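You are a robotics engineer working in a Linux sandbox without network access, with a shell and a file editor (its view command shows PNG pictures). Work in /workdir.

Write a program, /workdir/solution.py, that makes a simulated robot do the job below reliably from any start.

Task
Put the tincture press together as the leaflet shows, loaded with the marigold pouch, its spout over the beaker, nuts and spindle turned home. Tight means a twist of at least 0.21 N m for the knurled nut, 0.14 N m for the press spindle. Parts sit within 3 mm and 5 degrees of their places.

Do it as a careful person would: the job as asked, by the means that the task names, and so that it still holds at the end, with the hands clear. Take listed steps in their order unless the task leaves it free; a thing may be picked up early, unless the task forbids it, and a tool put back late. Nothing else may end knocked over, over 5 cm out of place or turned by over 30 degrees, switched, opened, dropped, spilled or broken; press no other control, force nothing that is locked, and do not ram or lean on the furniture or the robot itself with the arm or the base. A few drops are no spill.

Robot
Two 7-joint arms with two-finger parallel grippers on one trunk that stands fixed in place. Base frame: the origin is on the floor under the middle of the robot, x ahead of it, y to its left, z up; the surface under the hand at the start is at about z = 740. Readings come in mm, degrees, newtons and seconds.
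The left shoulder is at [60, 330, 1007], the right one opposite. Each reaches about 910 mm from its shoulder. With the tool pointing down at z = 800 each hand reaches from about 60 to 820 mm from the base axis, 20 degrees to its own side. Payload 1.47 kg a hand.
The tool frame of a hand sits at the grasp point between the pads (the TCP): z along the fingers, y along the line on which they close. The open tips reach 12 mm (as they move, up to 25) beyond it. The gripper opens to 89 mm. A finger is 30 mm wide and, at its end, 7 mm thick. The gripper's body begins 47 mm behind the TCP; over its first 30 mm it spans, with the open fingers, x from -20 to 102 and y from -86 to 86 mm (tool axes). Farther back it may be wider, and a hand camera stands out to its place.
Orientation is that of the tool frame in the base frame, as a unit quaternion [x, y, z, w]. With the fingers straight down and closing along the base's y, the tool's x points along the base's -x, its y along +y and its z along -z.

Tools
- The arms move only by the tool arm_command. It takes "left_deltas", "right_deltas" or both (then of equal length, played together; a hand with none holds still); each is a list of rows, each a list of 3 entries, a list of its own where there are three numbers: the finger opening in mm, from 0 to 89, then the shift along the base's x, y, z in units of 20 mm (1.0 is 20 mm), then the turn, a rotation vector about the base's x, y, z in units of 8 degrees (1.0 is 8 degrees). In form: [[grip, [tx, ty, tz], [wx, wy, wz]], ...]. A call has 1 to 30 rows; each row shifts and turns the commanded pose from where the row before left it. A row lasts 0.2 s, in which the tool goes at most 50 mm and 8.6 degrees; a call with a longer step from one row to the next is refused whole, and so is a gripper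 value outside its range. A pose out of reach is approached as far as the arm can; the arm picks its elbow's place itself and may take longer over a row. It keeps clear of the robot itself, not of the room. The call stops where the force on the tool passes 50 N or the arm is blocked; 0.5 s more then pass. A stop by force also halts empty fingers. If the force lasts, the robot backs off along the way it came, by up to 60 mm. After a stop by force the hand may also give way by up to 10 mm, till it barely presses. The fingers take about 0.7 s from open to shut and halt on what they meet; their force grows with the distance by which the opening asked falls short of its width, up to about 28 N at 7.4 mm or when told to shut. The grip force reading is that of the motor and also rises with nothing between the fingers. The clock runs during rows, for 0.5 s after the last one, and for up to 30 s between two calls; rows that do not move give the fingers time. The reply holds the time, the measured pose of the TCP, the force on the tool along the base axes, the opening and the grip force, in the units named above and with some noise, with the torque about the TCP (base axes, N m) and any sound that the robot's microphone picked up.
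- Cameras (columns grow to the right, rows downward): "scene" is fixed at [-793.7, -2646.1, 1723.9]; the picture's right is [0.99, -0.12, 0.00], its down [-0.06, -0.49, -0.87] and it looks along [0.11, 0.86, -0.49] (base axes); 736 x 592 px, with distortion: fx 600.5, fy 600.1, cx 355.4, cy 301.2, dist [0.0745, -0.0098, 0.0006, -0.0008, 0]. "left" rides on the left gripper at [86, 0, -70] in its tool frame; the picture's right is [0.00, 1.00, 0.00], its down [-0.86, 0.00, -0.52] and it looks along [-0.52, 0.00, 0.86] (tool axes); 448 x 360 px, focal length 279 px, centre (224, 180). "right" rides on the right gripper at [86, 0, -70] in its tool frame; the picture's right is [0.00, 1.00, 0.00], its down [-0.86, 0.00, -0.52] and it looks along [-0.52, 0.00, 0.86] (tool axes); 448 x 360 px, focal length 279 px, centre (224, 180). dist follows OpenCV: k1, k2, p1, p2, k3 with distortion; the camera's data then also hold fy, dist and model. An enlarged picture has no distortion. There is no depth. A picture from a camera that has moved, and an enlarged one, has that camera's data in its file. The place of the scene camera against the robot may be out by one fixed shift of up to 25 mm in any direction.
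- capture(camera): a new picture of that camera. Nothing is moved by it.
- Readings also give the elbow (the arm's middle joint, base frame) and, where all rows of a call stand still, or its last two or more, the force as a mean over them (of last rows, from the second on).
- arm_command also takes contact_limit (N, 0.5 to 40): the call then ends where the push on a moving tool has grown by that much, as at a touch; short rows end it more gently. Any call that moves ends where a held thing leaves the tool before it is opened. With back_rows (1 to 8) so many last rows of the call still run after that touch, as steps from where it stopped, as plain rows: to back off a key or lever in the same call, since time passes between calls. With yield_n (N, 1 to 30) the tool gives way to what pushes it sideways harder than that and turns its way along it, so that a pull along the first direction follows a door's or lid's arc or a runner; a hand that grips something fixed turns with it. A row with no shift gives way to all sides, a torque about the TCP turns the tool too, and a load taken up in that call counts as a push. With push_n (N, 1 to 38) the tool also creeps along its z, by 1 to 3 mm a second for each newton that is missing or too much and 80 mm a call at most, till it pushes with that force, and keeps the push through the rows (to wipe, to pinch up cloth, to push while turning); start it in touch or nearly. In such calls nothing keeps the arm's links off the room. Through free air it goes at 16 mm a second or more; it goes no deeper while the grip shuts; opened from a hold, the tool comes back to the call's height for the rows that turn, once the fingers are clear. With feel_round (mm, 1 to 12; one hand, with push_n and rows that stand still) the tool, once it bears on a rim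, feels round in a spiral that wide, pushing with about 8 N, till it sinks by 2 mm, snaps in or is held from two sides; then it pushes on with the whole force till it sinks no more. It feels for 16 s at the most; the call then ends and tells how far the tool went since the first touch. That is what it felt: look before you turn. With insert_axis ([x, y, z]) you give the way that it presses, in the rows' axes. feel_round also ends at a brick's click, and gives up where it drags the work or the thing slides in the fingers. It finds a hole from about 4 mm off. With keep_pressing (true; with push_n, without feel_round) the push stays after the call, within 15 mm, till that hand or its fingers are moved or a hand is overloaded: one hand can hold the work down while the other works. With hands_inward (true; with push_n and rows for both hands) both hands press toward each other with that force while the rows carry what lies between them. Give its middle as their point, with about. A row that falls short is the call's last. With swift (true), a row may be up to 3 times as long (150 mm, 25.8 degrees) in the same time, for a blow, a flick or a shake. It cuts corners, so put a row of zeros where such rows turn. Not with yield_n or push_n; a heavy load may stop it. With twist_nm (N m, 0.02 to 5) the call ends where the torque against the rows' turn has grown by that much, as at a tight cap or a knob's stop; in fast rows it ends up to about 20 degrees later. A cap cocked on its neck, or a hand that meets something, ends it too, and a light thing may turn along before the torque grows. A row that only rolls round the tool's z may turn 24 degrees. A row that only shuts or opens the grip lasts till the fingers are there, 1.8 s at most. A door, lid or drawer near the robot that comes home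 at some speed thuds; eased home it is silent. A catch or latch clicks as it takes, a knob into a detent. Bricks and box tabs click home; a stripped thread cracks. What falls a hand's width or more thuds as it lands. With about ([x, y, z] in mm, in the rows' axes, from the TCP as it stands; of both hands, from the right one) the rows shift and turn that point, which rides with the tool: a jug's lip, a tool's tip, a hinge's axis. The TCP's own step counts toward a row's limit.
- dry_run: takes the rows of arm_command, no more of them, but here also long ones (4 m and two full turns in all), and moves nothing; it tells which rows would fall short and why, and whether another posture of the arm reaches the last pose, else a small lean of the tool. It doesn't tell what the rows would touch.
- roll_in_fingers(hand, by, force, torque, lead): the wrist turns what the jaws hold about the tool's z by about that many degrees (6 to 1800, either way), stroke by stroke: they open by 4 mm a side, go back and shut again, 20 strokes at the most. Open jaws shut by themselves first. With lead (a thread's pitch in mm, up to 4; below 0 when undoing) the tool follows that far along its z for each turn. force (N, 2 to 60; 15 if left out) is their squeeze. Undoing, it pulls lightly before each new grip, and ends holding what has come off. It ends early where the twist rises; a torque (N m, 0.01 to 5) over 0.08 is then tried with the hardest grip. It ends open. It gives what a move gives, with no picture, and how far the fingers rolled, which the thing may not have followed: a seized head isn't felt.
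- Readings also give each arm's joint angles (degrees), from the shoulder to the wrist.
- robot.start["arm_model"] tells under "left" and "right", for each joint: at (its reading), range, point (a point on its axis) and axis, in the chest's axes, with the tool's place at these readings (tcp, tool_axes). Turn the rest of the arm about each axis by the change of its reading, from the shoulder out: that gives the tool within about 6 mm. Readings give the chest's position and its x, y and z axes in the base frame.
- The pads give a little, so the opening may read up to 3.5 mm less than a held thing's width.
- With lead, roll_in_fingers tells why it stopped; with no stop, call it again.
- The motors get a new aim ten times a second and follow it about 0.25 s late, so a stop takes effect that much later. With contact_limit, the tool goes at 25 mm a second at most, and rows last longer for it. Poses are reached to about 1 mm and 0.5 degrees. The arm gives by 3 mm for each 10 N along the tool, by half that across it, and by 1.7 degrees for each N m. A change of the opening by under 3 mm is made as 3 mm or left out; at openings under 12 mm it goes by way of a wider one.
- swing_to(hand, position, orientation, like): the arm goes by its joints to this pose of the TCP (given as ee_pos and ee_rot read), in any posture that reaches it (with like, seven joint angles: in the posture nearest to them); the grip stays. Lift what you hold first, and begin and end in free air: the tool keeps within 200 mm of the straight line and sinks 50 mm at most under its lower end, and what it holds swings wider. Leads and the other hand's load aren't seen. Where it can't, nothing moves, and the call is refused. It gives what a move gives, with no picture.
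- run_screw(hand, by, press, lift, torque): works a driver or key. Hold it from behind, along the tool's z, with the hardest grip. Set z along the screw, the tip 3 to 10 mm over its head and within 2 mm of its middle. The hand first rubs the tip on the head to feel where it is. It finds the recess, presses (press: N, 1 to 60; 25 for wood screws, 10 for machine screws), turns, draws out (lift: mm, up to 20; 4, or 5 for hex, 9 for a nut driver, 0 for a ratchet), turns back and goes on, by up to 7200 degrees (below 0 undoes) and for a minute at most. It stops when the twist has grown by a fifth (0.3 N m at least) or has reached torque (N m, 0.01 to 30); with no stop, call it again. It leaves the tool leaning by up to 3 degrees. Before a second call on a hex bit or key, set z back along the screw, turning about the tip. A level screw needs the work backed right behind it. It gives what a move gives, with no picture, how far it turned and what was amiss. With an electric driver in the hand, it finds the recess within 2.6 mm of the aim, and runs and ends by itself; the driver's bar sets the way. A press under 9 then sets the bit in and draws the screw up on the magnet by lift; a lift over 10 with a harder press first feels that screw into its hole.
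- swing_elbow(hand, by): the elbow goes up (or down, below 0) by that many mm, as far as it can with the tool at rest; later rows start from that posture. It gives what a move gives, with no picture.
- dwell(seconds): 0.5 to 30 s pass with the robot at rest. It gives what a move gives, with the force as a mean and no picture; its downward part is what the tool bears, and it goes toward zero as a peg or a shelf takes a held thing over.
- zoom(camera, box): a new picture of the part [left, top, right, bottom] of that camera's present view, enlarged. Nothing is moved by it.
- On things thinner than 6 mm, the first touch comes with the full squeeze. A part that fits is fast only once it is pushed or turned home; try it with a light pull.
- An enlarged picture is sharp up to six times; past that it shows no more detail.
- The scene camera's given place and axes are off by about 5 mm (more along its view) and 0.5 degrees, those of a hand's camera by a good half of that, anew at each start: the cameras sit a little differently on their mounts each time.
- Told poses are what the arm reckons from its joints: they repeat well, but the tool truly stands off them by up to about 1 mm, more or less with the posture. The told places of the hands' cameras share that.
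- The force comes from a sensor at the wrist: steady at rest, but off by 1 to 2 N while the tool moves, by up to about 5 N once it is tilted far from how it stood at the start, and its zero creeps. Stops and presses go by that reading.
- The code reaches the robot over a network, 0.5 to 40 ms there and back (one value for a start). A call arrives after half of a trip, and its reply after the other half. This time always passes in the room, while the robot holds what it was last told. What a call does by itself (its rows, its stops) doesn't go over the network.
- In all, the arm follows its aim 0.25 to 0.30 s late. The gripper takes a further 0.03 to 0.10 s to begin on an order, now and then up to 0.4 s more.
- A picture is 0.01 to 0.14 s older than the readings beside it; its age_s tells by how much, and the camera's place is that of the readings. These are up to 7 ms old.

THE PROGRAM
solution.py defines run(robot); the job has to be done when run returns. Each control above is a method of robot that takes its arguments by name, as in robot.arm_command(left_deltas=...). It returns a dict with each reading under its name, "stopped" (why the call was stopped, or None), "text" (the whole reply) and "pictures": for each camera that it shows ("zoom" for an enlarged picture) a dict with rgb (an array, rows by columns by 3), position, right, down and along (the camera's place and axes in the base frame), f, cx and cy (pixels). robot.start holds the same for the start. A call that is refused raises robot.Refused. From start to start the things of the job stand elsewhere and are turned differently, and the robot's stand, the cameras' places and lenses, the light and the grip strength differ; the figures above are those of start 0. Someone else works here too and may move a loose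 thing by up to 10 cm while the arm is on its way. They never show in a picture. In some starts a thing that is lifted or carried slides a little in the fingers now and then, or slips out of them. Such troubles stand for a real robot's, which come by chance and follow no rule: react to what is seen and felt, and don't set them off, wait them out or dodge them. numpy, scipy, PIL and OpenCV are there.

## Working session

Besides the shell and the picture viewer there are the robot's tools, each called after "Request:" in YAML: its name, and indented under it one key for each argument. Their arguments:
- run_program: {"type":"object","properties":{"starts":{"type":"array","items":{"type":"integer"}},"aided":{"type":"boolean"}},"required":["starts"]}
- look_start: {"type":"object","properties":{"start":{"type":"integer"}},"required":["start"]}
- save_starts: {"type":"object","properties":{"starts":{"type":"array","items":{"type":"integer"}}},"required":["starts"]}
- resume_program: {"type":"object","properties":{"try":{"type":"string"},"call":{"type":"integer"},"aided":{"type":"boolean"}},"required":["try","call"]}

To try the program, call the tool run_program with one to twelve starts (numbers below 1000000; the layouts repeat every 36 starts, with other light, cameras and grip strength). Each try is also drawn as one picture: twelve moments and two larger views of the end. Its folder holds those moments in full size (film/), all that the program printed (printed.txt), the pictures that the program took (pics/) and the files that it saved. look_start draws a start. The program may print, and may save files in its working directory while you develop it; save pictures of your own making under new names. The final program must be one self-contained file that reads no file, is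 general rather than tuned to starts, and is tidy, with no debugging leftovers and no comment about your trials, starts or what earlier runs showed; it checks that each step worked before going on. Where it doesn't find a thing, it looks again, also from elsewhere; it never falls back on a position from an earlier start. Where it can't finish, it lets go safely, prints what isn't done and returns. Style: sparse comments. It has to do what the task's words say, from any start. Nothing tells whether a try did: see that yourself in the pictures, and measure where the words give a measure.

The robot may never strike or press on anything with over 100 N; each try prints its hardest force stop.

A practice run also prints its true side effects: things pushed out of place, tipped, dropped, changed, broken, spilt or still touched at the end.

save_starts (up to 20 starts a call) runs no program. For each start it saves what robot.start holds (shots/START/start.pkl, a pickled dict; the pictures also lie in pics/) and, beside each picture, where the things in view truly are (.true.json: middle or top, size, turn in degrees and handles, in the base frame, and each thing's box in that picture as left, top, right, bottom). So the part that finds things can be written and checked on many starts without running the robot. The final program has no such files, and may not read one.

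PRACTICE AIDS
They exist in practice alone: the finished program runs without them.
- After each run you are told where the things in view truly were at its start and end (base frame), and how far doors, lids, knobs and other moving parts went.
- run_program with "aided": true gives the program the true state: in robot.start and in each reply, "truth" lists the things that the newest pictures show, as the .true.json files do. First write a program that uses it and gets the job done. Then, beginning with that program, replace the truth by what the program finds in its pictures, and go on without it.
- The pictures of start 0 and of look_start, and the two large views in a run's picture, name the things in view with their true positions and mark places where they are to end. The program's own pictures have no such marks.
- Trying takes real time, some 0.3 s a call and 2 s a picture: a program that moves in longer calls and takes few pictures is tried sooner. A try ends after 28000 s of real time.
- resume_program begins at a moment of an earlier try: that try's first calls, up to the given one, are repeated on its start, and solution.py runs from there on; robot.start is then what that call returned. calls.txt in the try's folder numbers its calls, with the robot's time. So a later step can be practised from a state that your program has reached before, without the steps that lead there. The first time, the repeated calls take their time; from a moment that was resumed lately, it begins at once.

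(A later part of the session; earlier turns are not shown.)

View /tmp/m.png

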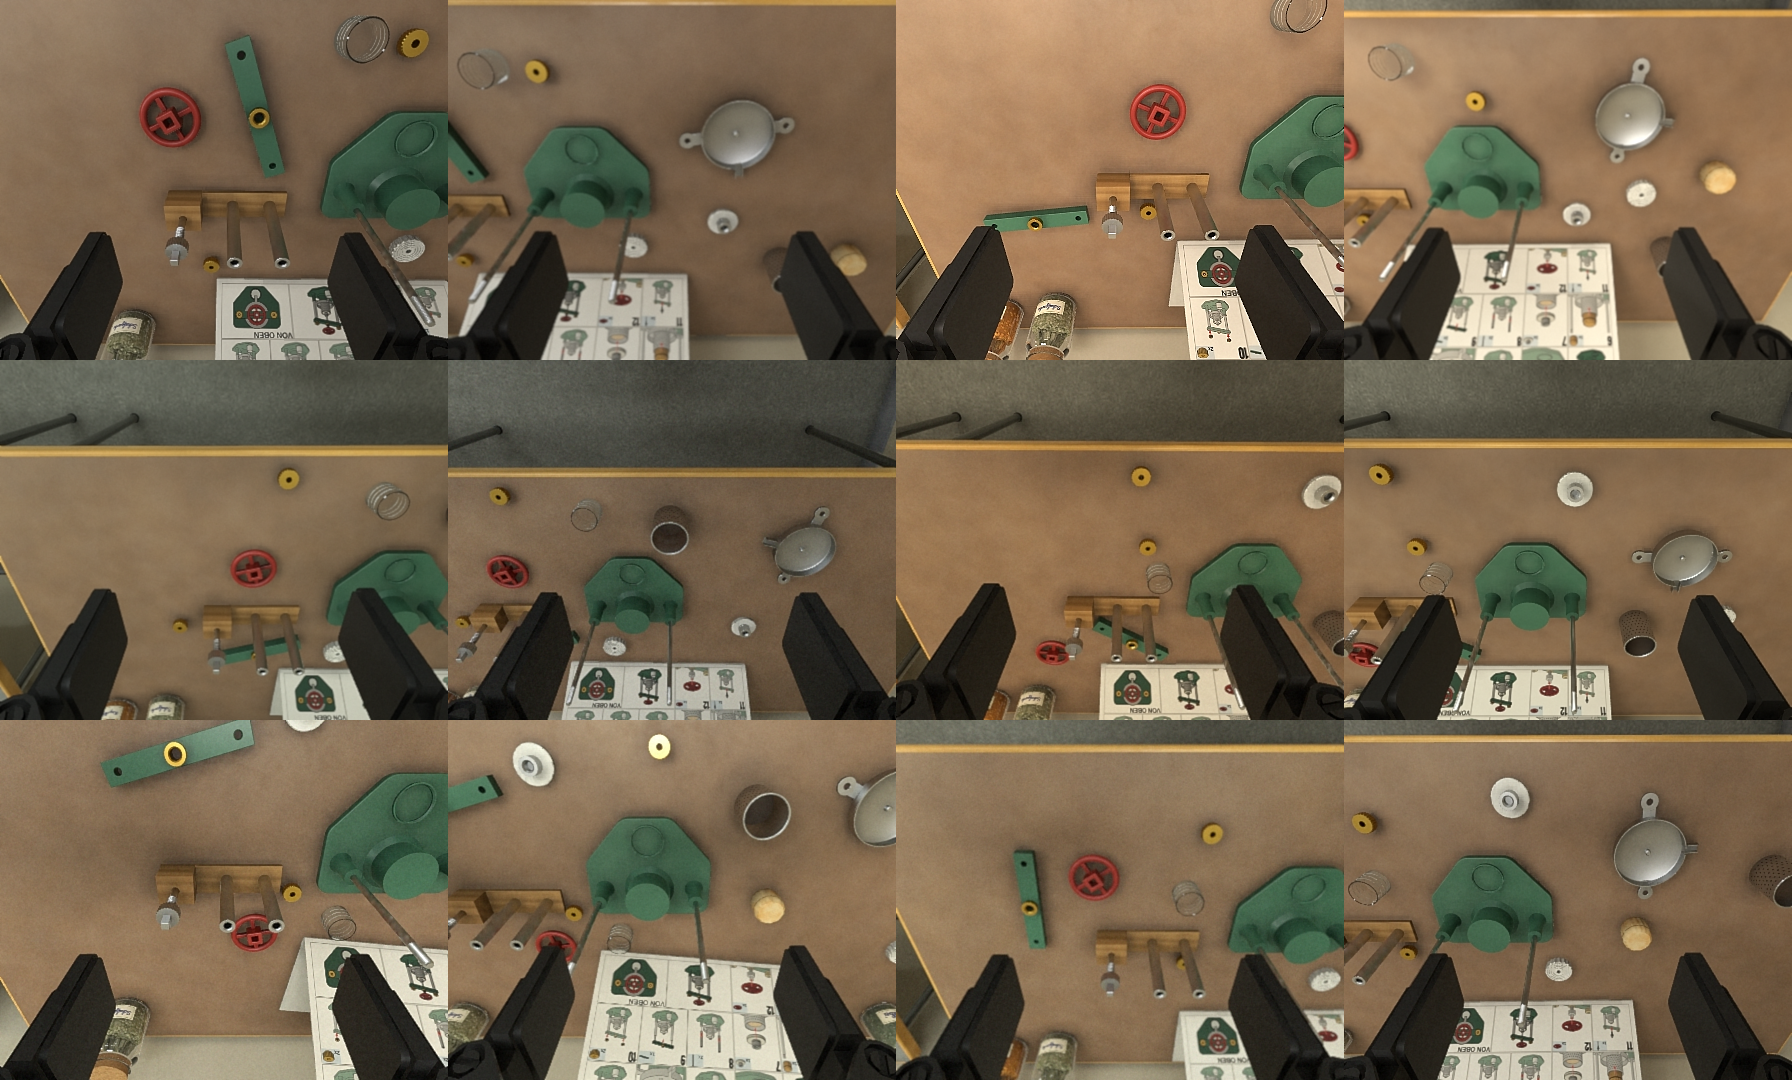

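Request:
save_starts:
  starts: [12,13,14,15,16,17,18,19,20,21,22,23]

```text
shots/12: start.pkl, pics/000_scene.true.json, pics/000_right.true.json, pics/000_left.true.json
shots/13: start.pkl, pics/000_scene.true.json, pics/000_right.true.json, pics/000_left.true.json
shots/14: start.pkl, pics/000_scene.true.json, pics/000_right.true.json, pics/000_left.true.json
shots/15: start.pkl, pics/000_scene.true.json, pics/000_right.true.json, pics/000_left.true.json
shots/16: start.pkl, pics/000_scene.true.json, pics/000_right.true.json, pics/000_left.true.json
shots/17: start.pkl, pics/000_scene.true.json, pics/000_right.true.json, pics/000_left.true.json
shots/18: start.pkl, pics/000_scene.true.json, pics/000_right.true.json, pics/000_left.true.json
shots/19: start.pkl, pics/000_scene.true.json, pics/000_right.true.json, pics/000_left.true.json
shots/20: start.pkl, pics/000_scene.true.json, pics/000_right.true.json, pics/000_left.true.json
shots/21: start.pkl, pics/000_scene.true.json, pics/000_right.true.json, pics/000_left.true.json
shots/22: start.pkl, pics/000_scene.true.json, pics/000_right.true.json, pics/000_left.true.json
shots/23: start.pkl, pics/000_scene.true.json, pics/000_right.true.json, pics/000_left.true.json
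```

Request:
save_starts:
  starts: [24,25,26,27,28,29,30,31,32,33,34,35]

```text
shots/24: start.pkl, pics/000_scene.true.json, pics/000_right.true.json, pics/000_left.true.json
shots/25: start.pkl, pics/000_scene.true.json, pics/000_right.true.json, pics/000_left.true.json
shots/26: start.pkl, pics/000_scene.true.json, pics/000_right.true.json, pics/000_left.true.json
shots/27: start.pkl, pics/000_scene.true.json, pics/000_right.true.json, pics/000_left.true.json
shots/28: start.pkl, pics/000_scene.true.json, pics/000_right.true.json, pics/000_left.true.json
shots/29: start.pkl, pics/000_scene.true.json, pics/000_right.true.json, pics/000_left.true.json
shots/30: start.pkl, pics/000_scene.true.json, pics/000_right.true.json, pics/000_left.true.json
shots/31: start.pkl, pics/000_scene.true.json, pics/000_right.true.json, pics/000_left.true.json
shots/32: start.pkl, pics/000_scene.true.json, pics/000_right.true.json, pics/000_left.true.json
shots/33: start.pkl, pics/000_scene.true.json, pics/000_right.true.json, pics/000_left.true.json
shots/34: start.pkl, pics/000_scene.true.json, pics/000_right.true.json, pics/000_left.true.json
shots/35: start.pkl, pics/000_scene.true.json, pics/000_right.true.json, pics/000_left.true.json
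```

```bash
cd /workdir && cat > solution.py <<'EOF'
import numpy as np, pickle
from PIL import Image
from scipy.spatial.transform import Rotation as R

def run(robot):
    print({k:v for k,v in robot.start.items() if k in('truth',)})
    print([m for m in dir(robot) if not m.startswith('_')])
    r=robot.zoom(camera='scene',box=[590,120,720,230])
    print(r.keys(), r['text'])
    r=robot.zoom(camera='scene',box=[520,130,660,240])
    # tilt left camera up to see leaflet
    rows=[[89,[0,-0.5,0.3],[0,-0.3,0]]]*10
    r=robot.arm_command(left_deltas=rows)
    print(r['text'])
    print(r.keys(), r['pictures'].keys())
    r=robot.capture(camera='left')
    print(r['text'])
    r=robot.dry_run(left_deltas=[[89,[30,0,0],[0,0,0]]])
    print(r)
EOF
```

```text
(no output)
```

Request:
run_program:
  starts: [0]
  aided: true

```text
start 0: the program ran to its end; ended at 3 s after 5 calls; force stops 0; side effects: none; picture: runs/005_start0/film.png
truly, at the start (base frame, mm): small beaker middle [364.0, -181.0, 759.0], turned 38.0 degrees; juice pan middle [467.0, 150.0, 750.0], turned 100.0 degrees; drain plate middle [678.0, -17.0, 746.0], turned -45.0 degrees; press basket middle [716.0, 262.0, 771.0], turned 30.0 degrees; marigold pouch middle [698.0, 383.0, 761.0], turned 99.0 degrees; pressing plate middle [621.0, 145.0, 752.0], turned -169.0 degrees; spacer tube middle [588.0, -255.0, 804.0], turned -90.0 degrees; spacer tube middle [588.0, -310.0, 804.0], turned -90.0 degrees; crossbar middle [448.0, -281.0, 752.0], turned -161.0 degrees; handwheel middle [456.0, -390.0, 750.0], turned 27.0 degrees; knurled nut middle [368.0, -119.0, 748.0], turned 78.0 degrees; knurled nut middle [713.0, -344.0, 748.0], turned -61.0 degrees; press spindle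 middle [588.0, -380.0, 802.0], turned -90.0 degrees; press base middle [526.0, -80.0, 846.0], turned -90.0 degrees
truly, at the end (base frame, mm): small beaker middle [364.0, -181.0, 759.0], turned 38.0 degrees; juice pan middle [467.0, 150.0, 750.0], turned 100.0 degrees; drain plate middle [678.0, -17.0, 746.0], turned -45.0 degrees; press basket middle [716.0, 262.0, 771.0], turned 30.0 degrees; marigold pouch middle [698.0, 383.0, 761.0], turned 99.0 degrees; pressing plate middle [621.0, 145.0, 752.0], turned -169.0 degrees; spacer tube middle [588.0, -255.0, 804.0], turned -90.0 degrees; spacer tube middle [588.0, -310.0, 804.0], turned -90.0 degrees; crossbar middle [448.0, -281.0, 752.0], turned -161.0 degrees; handwheel middle [456.0, -390.0, 750.0], turned 27.0 degrees; knurled nut middle [368.0, -119.0, 748.0], turned 78.0 degrees; knurled nut middle [713.0, -344.0, 748.0], turned -61.0 degrees; press spindle middle [588.0, -380.0, 802.0], turned -90.0 degrees; press base middle [526.0, -80.0, 846.0], turned -90.0 degrees
nt angles', 'right_elbow', "left joints allow a turn about the tool's z of", 'chest position', 'chest axes', 'truth', 'pictures']) dict_keys([])
taken
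{'stopped': None, 'text': 'left hand would fall short: row 1 (row 1: the arm is stretched; short by 311.0 mm and 0.0 degrees; no clear posture reaches the last pose from here)', 'left hand would fall short': 'row 1 (row 1: the arm is stretched; short by 311.0 mm and 0.0 degrees; no clear posture reaches the last pose from here)', 'truth': [{'name': 'small beaker', 'centre': [364.0, -181.0, 759.0], 'size': [42.0, 42.0, 38.0], 'yaw': 38.0, 'tilt': 0, 'foot_top_z': [740.0, 778.0]}, {'name': 'juice pan', 'centre': [467.0, 150.0, 750.0], 'size': [168.0, 125.0, 20.0], 'yaw': 100.0, 'tilt': 0, 'foot_top_z': [740.0, 760.0]}, {'name': 'drain plate', 'centre': [678.0, -17.0, 746.0], 'size': [52.0, 52.0, 12.0], 'yaw': -45.0, 'tilt': 0, 'foot_top_z': [740.0, 752.0]}, {'name': 'press basket', 'centre': [716.0, 262.0, 771.0], 'size': [58.0, 58.0, 62.0], 'yaw': 30.0, 'tilt': 0, 'foot_top_z': [740.0, 802.0]}, {'name': 'marigold pouch', 'centre': [698.0, 383.0, 761.0], 'size': [50.0, 48.0, 42.0], 'yaw': 99.0, 'tilt': 0, 'foot_top_z': [740.0, 782.0]}, {'name': 'pressing plate', 'centre': [621.0, 145.0, 752.0], 'size': [52.0, 52.0, 24.0], 'yaw': -169.0, 'tilt': 0, 'foot_top_z': [740.0, 764.0]}, {'name': 'spacer tube', 'centre': [588.0, -255.0, 804.0], 'size': [18.0, 18.0, 112.0], 'yaw': -90.0, 'tilt': 0, 'foot_top_z': [748.0, 860.0]}, {'name': 'spacer tube', 'centre': [588.0, -310.0, 804.0], 'size': [18.0, 18.0, 112.0], 'yaw': -90.0, 'tilt': 0, 'foot_top_z': [748.0, 860.0]}, {'name': 'crossbar', 'centre': [448.0, -281.0, 752.0], 'size': [176.0, 28.0, 24.0], 'yaw': -161.0, 'tilt': 0, 'foot_top_z': [740.0, 764.0]}, {'name': 'handwheel', 'centre': [456.0, -390.0, 750.0], 'size': [78.0, 78.0, 20.0], 'yaw': 27.0, 'tilt': 0, 'foot_top_z': [740.0, 760.0]}, {'name': 'knurled nut', 'centre': [368.0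, -119.0, 748.0], 'size': [28.0, 28.0, 16.0], 'yaw': 78.0, 'tilt': 0, 'foot_top_z': [740.0, 756.0]}, {'name': 'knurled nut', 'centre': [713.0, -344.0, 748.0], 'size': [28.0, 28.0, 16.0], 'yaw': -61.0, 'tilt': 0, 'foot_top_z': [740.0, 756.0]}, {'name': 'press spindle', 'centre': [588.0, -380.0, 802.0], 'size': [28.0, 28.0, 116.0], 'yaw': -90.0, 'tilt': 0, 'foot_top_z': [744.0, 860.0]}, {'name': 'press base', 'centre': [526.0, -80.0, 846.0], 'size': [196.0, 164.0, 211.0], 'yaw': -90.0, 'tilt': 0, 'foot_top_z': [740.0, 951.0]}], 'pictures': {}}
```

```bash
cd /workdir && ls -R runs/005_start0; cat runs/005_start0/printed.txt | cut -c1-1500 | tail -n +2; cat runs/005_start0/calls.txt; cat runs/005_start0/pics/*zoom*.json
```

```text
runs/005_start0:
calls.txt
film
film.png
pics
printed.txt
solution.py

runs/005_start0/film:
00_0s.png
01_0s.png
02_0s.png
03_0s.png
04_0s.png
05_0s.png
06_3s.png
07_3s.png
08_3s.png
09_3s.png
10_3s.png
11_3s.png

runs/005_start0/pics:
000_left.json
000_left.png
000_right.json
000_right.png
000_scene.json
000_scene.png
001_zoom.json
001_zoom.png
002_zoom.json
002_zoom.png
004_left.json
004_left.png
['Refused', 'start']
dict_keys(['stopped', 'text', '5.41 times; it has an f, cx and cy of its own', 'truth', 'pictures']) 5.41 times; it has an f, cx and cy of its own
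clock: 2.6
left_ee_pos: [387.3, -45.7, 1123.1]
left_ee_rot: [-0.002, 0.978, -0.003, 0.207]
left_contact_force: [-0.7, 0.2, 0.2]
left_wrist_torque: [-0.03, -0.1, -0.03]
left_finger_gap: 88.8
left_grasp_force: 0.0
left_joint angles: [37.1, -7.9, 18.7, 105.5, -18.2, 69.0, -119.1]
left_elbow: [56.9, 310.9, 1303.9]
right_ee_pos: [425.9, -321.8, 1015.0]
right_ee_rot: [0.0, 1.0, 0.001, 0.0]
right_contact_force: [-0.4, 0.1, 0.2]
right_wrist_torque: [-0.03, -0.05, 0.0]
right_finger_gap: 88.8
right_grasp_force: 0.1
right_joint angles: [-58.5, -35.3, 47.7, 129.1, 26.0, 77.7, 157.4]
right_elbow: [19.8, -190.0, 1267.1]
left joints allow a turn about the tool's z of: [50.0, -300.0]
chest position: [-0.1, -0.1, 1007.1]
chest axes: [[1.0, 0.0, 0.0], [0.0, 1.0, 0.0001], [0.0, -0.0001, 1.0]]
dict_keys(['stopped', 'text', 'clock', 'left_ee_pos', 'left_ee_rot', 'left_contact_force', 'left_wrist_torque', 'left_finger_gap', 'left_grasp_force', 'left_joint angles', 'left_elbow', 'right_ee_pos', 'right_ee_rot', 'right_contact_force', 'right_wrist_torque', 'right_finger_gap', 'right_grasp_force', 'right_joint angles', 'right_elbow', "left joints allow a turn about the tool's z of", 'chest position', 'chest axes', 'truth', 'pictures']) dict_keys([])
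taken
{'stopped': None, 'text': 'left hand would fall short: row 1 (row 1: the arm is stretched; short by 311.0 mm and 0.0 degrees; no clear posture reaches the last pose from here)', 'left hand would fall short': 'row 1 (row 1: the arm is stretched; short by 311.0 mm and 0.0 degrees; no clear posture reaches the last pose from here)', 'truth': [{'name': 'small beaker', 'centre': [364.0, -181.0, 759.0], 'size': [42.0, 42.0, 38.0], 'yaw': 38.0, 'tilt': 0, 'foot_top_z': [740.0, 778.0]}, {'name': 'juice pan', 'centre': [467.0, 150.0, 750.0], 'size': [168.0, 125.0, 20.0], 'yaw': 100.0, 'tilt': 0, 'foot_top_z': [740.0, 760.0]}, {'name': 'drain plate', 'centre': [678.0, -17.0, 746.0], 'size': [52.0, 52.0, 12.0], 'yaw': -45.0, 'tilt': 0, 'foot_top_z': [740.0, 752.0]}, {'name': 'press basket', 'centre': [716.0, 262.0, 771.0], 'size': [58.0, 58.0, 62.0], 'yaw': 30.0, 'tilt': 0, 'foot_top_z': [740.0, 802.0]}, {'name': 'marigold pouch', 'centre': [698.0, 383.0, 761.0], 'size': [50.0, 48.0, 42.0], 'yaw': 99.0, 'tilt': 0, 'foot_top_z': [740.0, 782.0]}, {'name': 'pressing plate', 'centre': [621.0, 145.0, 752.0], 'size': [52.0, 52.0, 24.0], 'yaw': -169.0, 'tilt': 0, 'foot_top_z': [740.0, 764.0]}, {'name': 'spacer tube', 'centre': [588.0, -255.0, 804.0], 'size': [18.0, 18.0, 112.0], 'yaw': -90.0, 'tilt': 0, 'foot_top_z': [748.0, 860.0]}, {'name': 'spacer tube', 'centre': [588.0, -310.0, 804.0], 'size': [18.0, 18.0, 112.0], 'yaw': -90.0, 'tilt': 0, 'foot_top_z': [748.0, 860.0]}, {'name': 'crossbar'
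1 0.0 s zoom
2 0.1 s zoom
3 2.6 s arm_command
4 2.6 s capture
5 2.7 s dry_run
{"position": [-793.7, -2646.1, 1723.9], "right": [0.9926, -0.1213, 0.0], "down": [-0.0599, -0.4903, -0.8695], "along": [0.1055, 0.8631, -0.494], "f": 3248.3, "cx": -1219.5, "cy": 965.6, "age_s": 0.089}{"position": [-793.7, -2646.1, 1723.9], "right": [0.9926, -0.1213, 0.0], "down": [-0.0599, -0.4903, -0.8695], "along": [0.1055, 0.8631, -0.494], "f": 3233.9, "cx": -877.2, "cy": 913.4, "age_s": 0.063}
```

View /workdir/runs/005_start0/film.png

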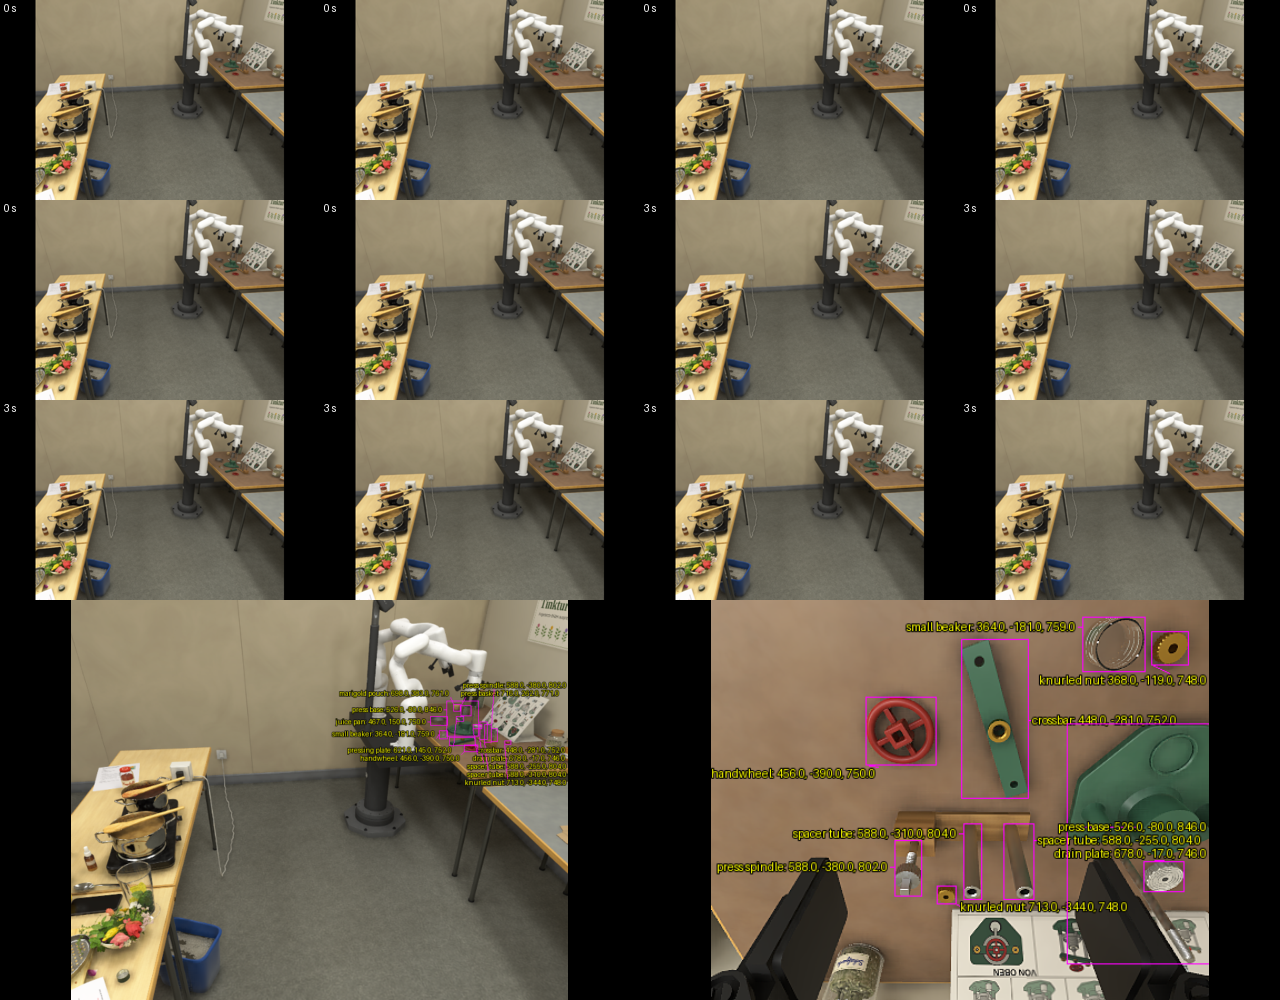

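View /workdir/runs/005_start0/pics/001_zoom.png

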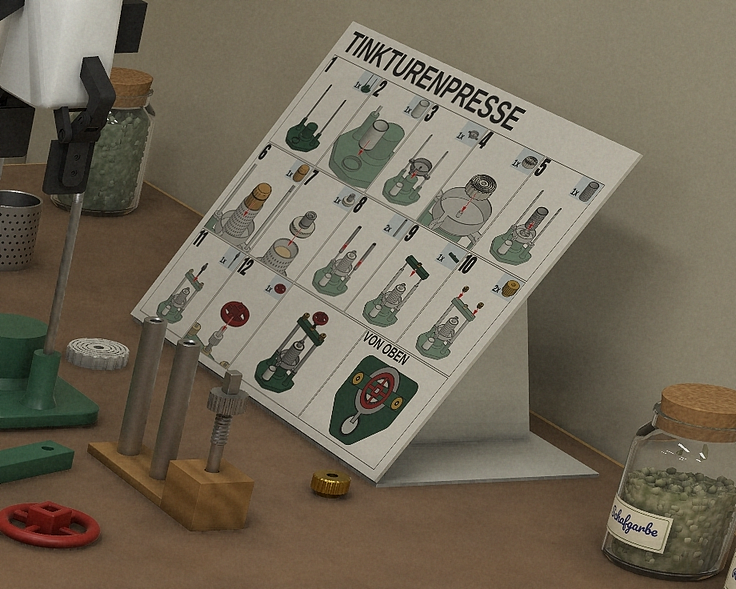

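View /workdir/runs/005_start0/pics/002_zoom.png

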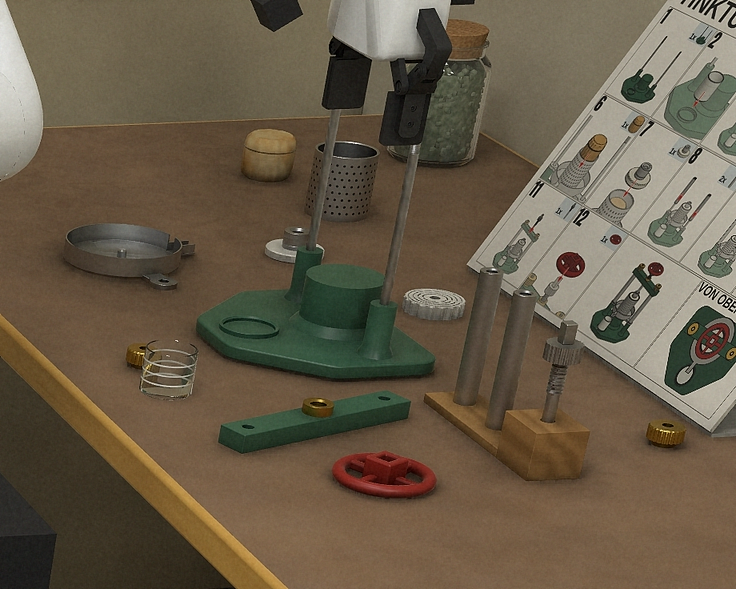

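View /workdir/runs/005_start0/pics/004_left.png

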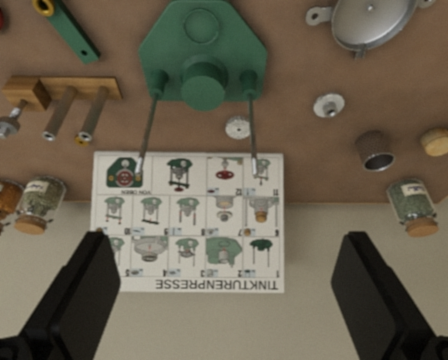

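```bash
mkdir -p /workdir/dev && cd /workdir && cat > dev/base.py <<'EOF'
import numpy as np, pickle, json
from PIL import Image
from scipy.spatial.transform import Rotation as R

def down(yaw=0, pitch=0):
    return R.from_euler('z',yaw,degrees=True)*R.from_euler('y',-pitch,degrees=True)*R.from_quat([0,1,0,0])

class B:
    def __init__(s,robot):
        s.r=robot; s.st=dict(robot.start); s.grip={'left':89,'right':89}; s.n=0
    def upd(s,r):
        s.st.update(r); return r
    def pos(s,h): return np.array(s.st[h+'_ee_pos'],float)
    def rot(s,h): return R.from_quat(s.st[h+'_ee_rot'])
    def move(s,h,p=None,q=None,grip=None,step=40,**kw):
        p0,q0=s.pos(h),s.rot(h)
        p=p0 if p is None else np.array(p,float); q=q0 if q is None else q
        if grip is not None: s.grip[h]=grip
        d=p-p0; w=(q*q0.inv()).as_rotvec(degrees=True)
        n=int(max(1,np.ceil(np.linalg.norm(d)/step),np.ceil(np.linalg.norm(w)/8)))
        rows=[[s.grip[h],list(d/n/20),list(w/n/8)]]*n
        while rows:
            r=s.upd(s.r.arm_command(**{h+'_deltas':rows[:30]},**kw)); rows=rows[30:]
            if r['stopped']: print('stopped',r['stopped']); break
        return r
    def proj(s,pic,P):
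        d=np.array(P,float)-pic['position']
        z=d@pic['along']
        return np.array([pic['cx']+pic['f']*(d@pic['right'])/z,pic['cy']+pic['f']*(d@pic['down'])/z])
EOF
cat dev/base.py > solution.py; cat >> solution.py <<'EOF'
def run(robot):
    b=B(robot)
    b.move('right',[380,-450,1100])
    b.move('left',[560,-100,1090],down(0,35))
    robot.capture(camera='left')
    for y in range(40,300,60):
        for x in range(60,380,75):
            pass
    b.move('left',[680,-130,1040],down(0,25))
    robot.capture(camera='left')
EOF
```

```text
(no output)
```

Request:
run_program:
  starts: [0]

```text
start 0: the program ran to its end; ended at 5 s after 5 calls; force stops 0; side effects: none; picture: runs/006_start0/film.png
truly, at the start (base frame, mm): small beaker middle [364.0, -181.0, 759.0], turned 38.0 degrees; juice pan middle [467.0, 150.0, 750.0], turned 100.0 degrees; drain plate middle [678.0, -17.0, 746.0], turned -45.0 degrees; press basket middle [716.0, 262.0, 771.0], turned 30.0 degrees; marigold pouch middle [698.0, 383.0, 761.0], turned 99.0 degrees; pressing plate middle [621.0, 145.0, 752.0], turned -169.0 degrees; spacer tube middle [588.0, -255.0, 804.0], turned -90.0 degrees; spacer tube middle [588.0, -310.0, 804.0], turned -90.0 degrees; crossbar middle [448.0, -281.0, 752.0], turned -161.0 degrees; handwheel middle [456.0, -390.0, 750.0], turned 27.0 degrees; knurled nut middle [368.0, -119.0, 748.0], turned 78.0 degrees; knurled nut middle [713.0, -344.0, 748.0], turned -61.0 degrees; press spindle middle [588.0, -380.0, 802.0], turned -90.0 degrees; press base middle [526.0, -80.0, 846.0], turned -90.0 degrees
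truly, at the end (base frame, mm): small beaker middle [364.0, -181.0, 759.0], turned 38.0 degrees; juice pan middle [467.0, 150.0, 750.0], turned 100.0 degrees; drain plate middle [678.0, -17.0, 746.0], turned -45.0 degrees; press basket middle [716.0, 262.0, 771.0], turned 30.0 degrees; marigold pouch middle [698.0, 383.0, 761.0], turned 99.0 degrees; pressing plate middle [621.0, 145.0, 752.0], turned -169.0 degrees; spacer tube middle [588.0, -255.0, 804.0], turned -90.0 degrees; spacer tube middle [588.0, -310.0, 804.0], turned -90.0 degrees; crossbar middle [448.0, -281.0, 752.0], turned -161.0 degrees; handwheel middle [456.0, -390.0, 750.0], turned 27.0 degrees; knurled nut middle [368.0, -119.0, 748.0], turned 78.0 degrees; knurled nut middle [713.0, -344.0, 748.0], turned -61.0 degrees; press spindle middle [588.0, -380.0, 802.0], turned -90.0 degrees; leaflet middle [854.0, -126.0, 873.0], turned -90.0 degrees; press base middle [526.0, -80.0, 846.0], turned -90.0 degrees
```

```bash
cd /workdir && ls runs/006_start0/pics; cat runs/006_start0/printed.txt; python3 -c "
from PIL import Image
W=Image.new('RGB',(448*4,720))
for j,n in enumerate(['003','005']):
    W.paste(Image.open(f'runs/006_start0/pics/{n}_left.png').rotate(180).resize((896,720),Image.LANCZOS),(896*j,0))
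W.save('/tmp/m.png')"
```

```text
000_left.json
000_left.png
000_right.json
000_right.png
000_scene.json
000_scene.png
003_left.json
003_left.png
005_left.json
005_left.png
```

View /tmp/m.png

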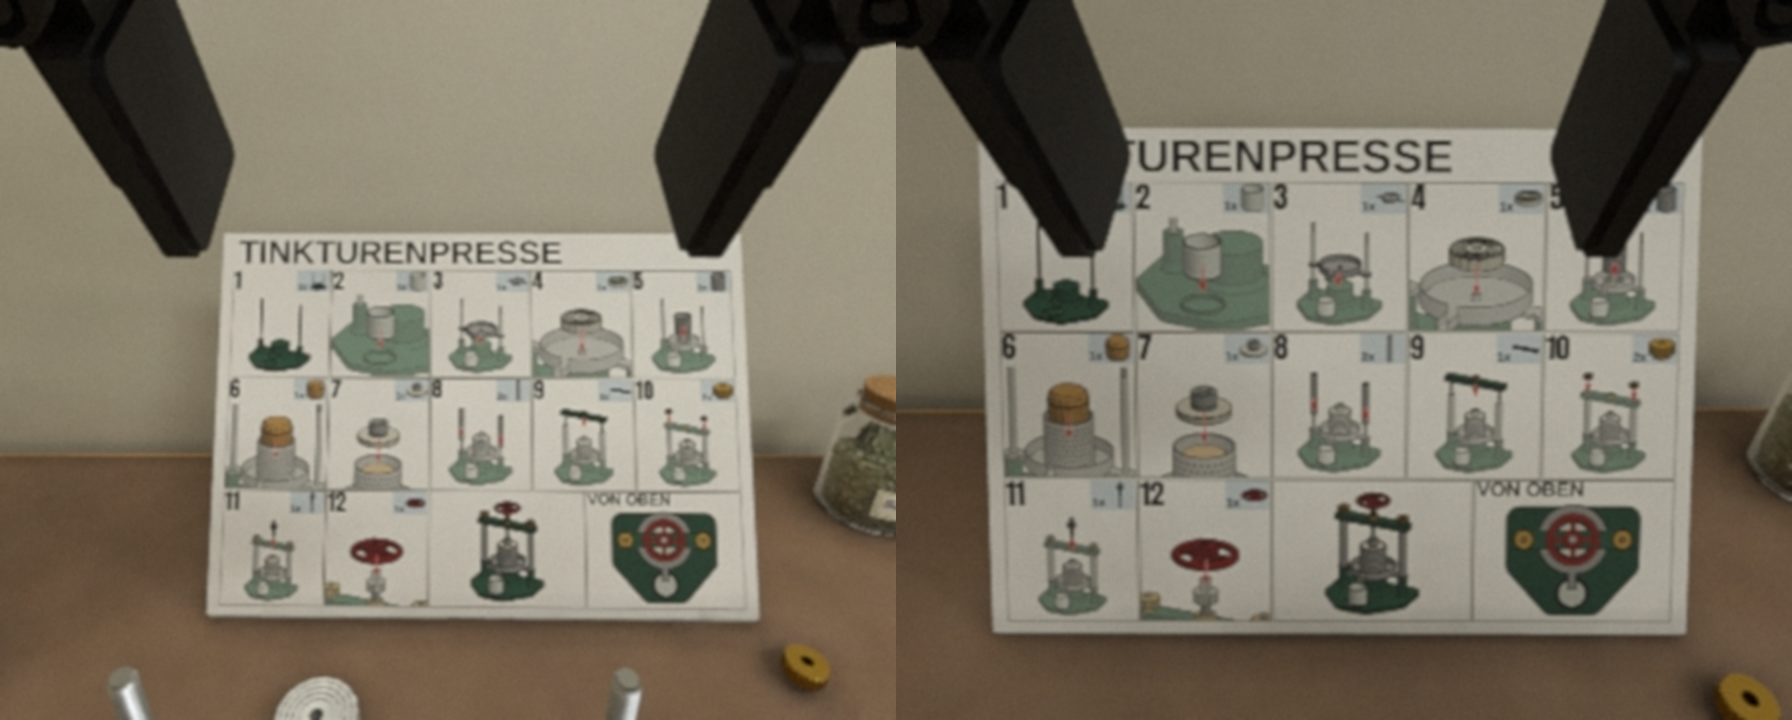

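```bash
cd /workdir && cat dev/base.py > solution.py; cat >> solution.py <<'EOF'
def run(robot):
    b=B(robot)
    b.move('right',[380,-450,1100])
    b.move('left',[660,-130,1060],down(0,30))
    pic=robot.capture(camera='left')['pictures']['left']
    b.move('left',[680,-130,1040],down(0,25))
    b.move('left',[690,-130,1070],down(0,25))
    pic=robot.capture(camera='left')['pictures']['left']
    for y in (20,95,170):
        for x in (55,160,265):
            r=robot.zoom(camera='left',box=[x,y,x+135,y+108])
    print(r['text'])
EOF
```

```text
(no output)
```

Request:
run_program:
  starts: [0]

```text
start 0: the program ran to its end; ended at 6 s after 15 calls; force stops 0; side effects: none; picture: runs/007_start0/film.png
truly, at the start (base frame, mm): small beaker middle [364.0, -181.0, 759.0], turned 38.0 degrees; juice pan middle [467.0, 150.0, 750.0], turned 100.0 degrees; drain plate middle [678.0, -17.0, 746.0], turned -45.0 degrees; press basket middle [716.0, 262.0, 771.0], turned 30.0 degrees; marigold pouch middle [698.0, 383.0, 761.0], turned 99.0 degrees; pressing plate middle [621.0, 145.0, 752.0], turned -169.0 degrees; spacer tube middle [588.0, -255.0, 804.0], turned -90.0 degrees; spacer tube middle [588.0, -310.0, 804.0], turned -90.0 degrees; crossbar middle [448.0, -281.0, 752.0], turned -161.0 degrees; handwheel middle [456.0, -390.0, 750.0], turned 27.0 degrees; knurled nut middle [368.0, -119.0, 748.0], turned 78.0 degrees; knurled nut middle [713.0, -344.0, 748.0], turned -61.0 degrees; press spindle middle [588.0, -380.0, 802.0], turned -90.0 degrees; press base middle [526.0, -80.0, 846.0], turned -90.0 degrees
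truly, at the end (base frame, mm): small beaker middle [364.0, -181.0, 759.0], turned 38.0 degrees; juice pan middle [467.0, 150.0, 750.0], turned 100.0 degrees; drain plate middle [678.0, -17.0, 746.0], turned -45.0 degrees; press basket middle [716.0, 262.0, 771.0], turned 30.0 degrees; marigold pouch middle [698.0, 383.0, 761.0], turned 99.0 degrees; pressing plate middle [621.0, 145.0, 752.0], turned -169.0 degrees; spacer tube middle [588.0, -255.0, 804.0], turned -90.0 degrees; spacer tube middle [588.0, -310.0, 804.0], turned -90.0 degrees; crossbar middle [448.0, -281.0, 752.0], turned -161.0 degrees; handwheel middle [456.0, -390.0, 750.0], turned 27.0 degrees; knurled nut middle [368.0, -119.0, 748.0], turned 78.0 degrees; knurled nut middle [713.0, -344.0, 748.0], turned -61.0 degrees; press spindle middle [588.0, -380.0, 802.0], turned -90.0 degrees; leaflet middle [854.0, -126.0, 873.0], turned -90.0 degrees; press base middle [526.0, -80.0, 846.0], turned -90.0 degrees
3.32 times; it has an f, cx and cy of its own
```

```bash
cd /workdir && ls runs/007_start0/pics; cat > dev/mont.py <<'EOF'
import sys
from PIL import Image, ImageDraw
# usage: mont.py out cols scale rot files...
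out,cols,sc,rot=sys.argv[1],int(sys.argv[2]),float(sys.argv[3]),int(sys.argv[4])
fs=sys.argv[5:]
ims=[Image.open(f).convert('RGB').rotate(rot) for f in fs]
w,h=int(ims[0].width*sc),int(ims[0].height*sc)
W=Image.new('RGB',(w*cols,h*((len(ims)+cols-1)//cols)))
for i,im in enumerate(ims):
    im=im.resize((w,h),Image.LANCZOS); ImageDraw.Draw(im).text((3,3),fs[i].split('/')[-1],fill=(255,255,0))
    W.paste(im,(w*(i%cols),h*(i//cols)))
W.save(out)
EOF
python3 dev/mont.py /tmp/m.png 3 1.35 180 $(ls -r runs/007_start0/pics/*zoom.png)
```

```text
000_left.json
000_left.png
000_right.json
000_right.png
000_scene.json
000_scene.png
003_left.json
003_left.png
007_left.json
007_left.png
008_zoom.json
008_zoom.png
009_zoom.json
009_zoom.png
010_zoom.json
010_zoom.png
011_zoom.json
011_zoom.png
012_zoom.json
012_zoom.png
013_zoom.json
013_zoom.png
014_zoom.json
014_zoom.png
015_zoom.json
015_zoom.png
016_zoom.json
016_zoom.png
```

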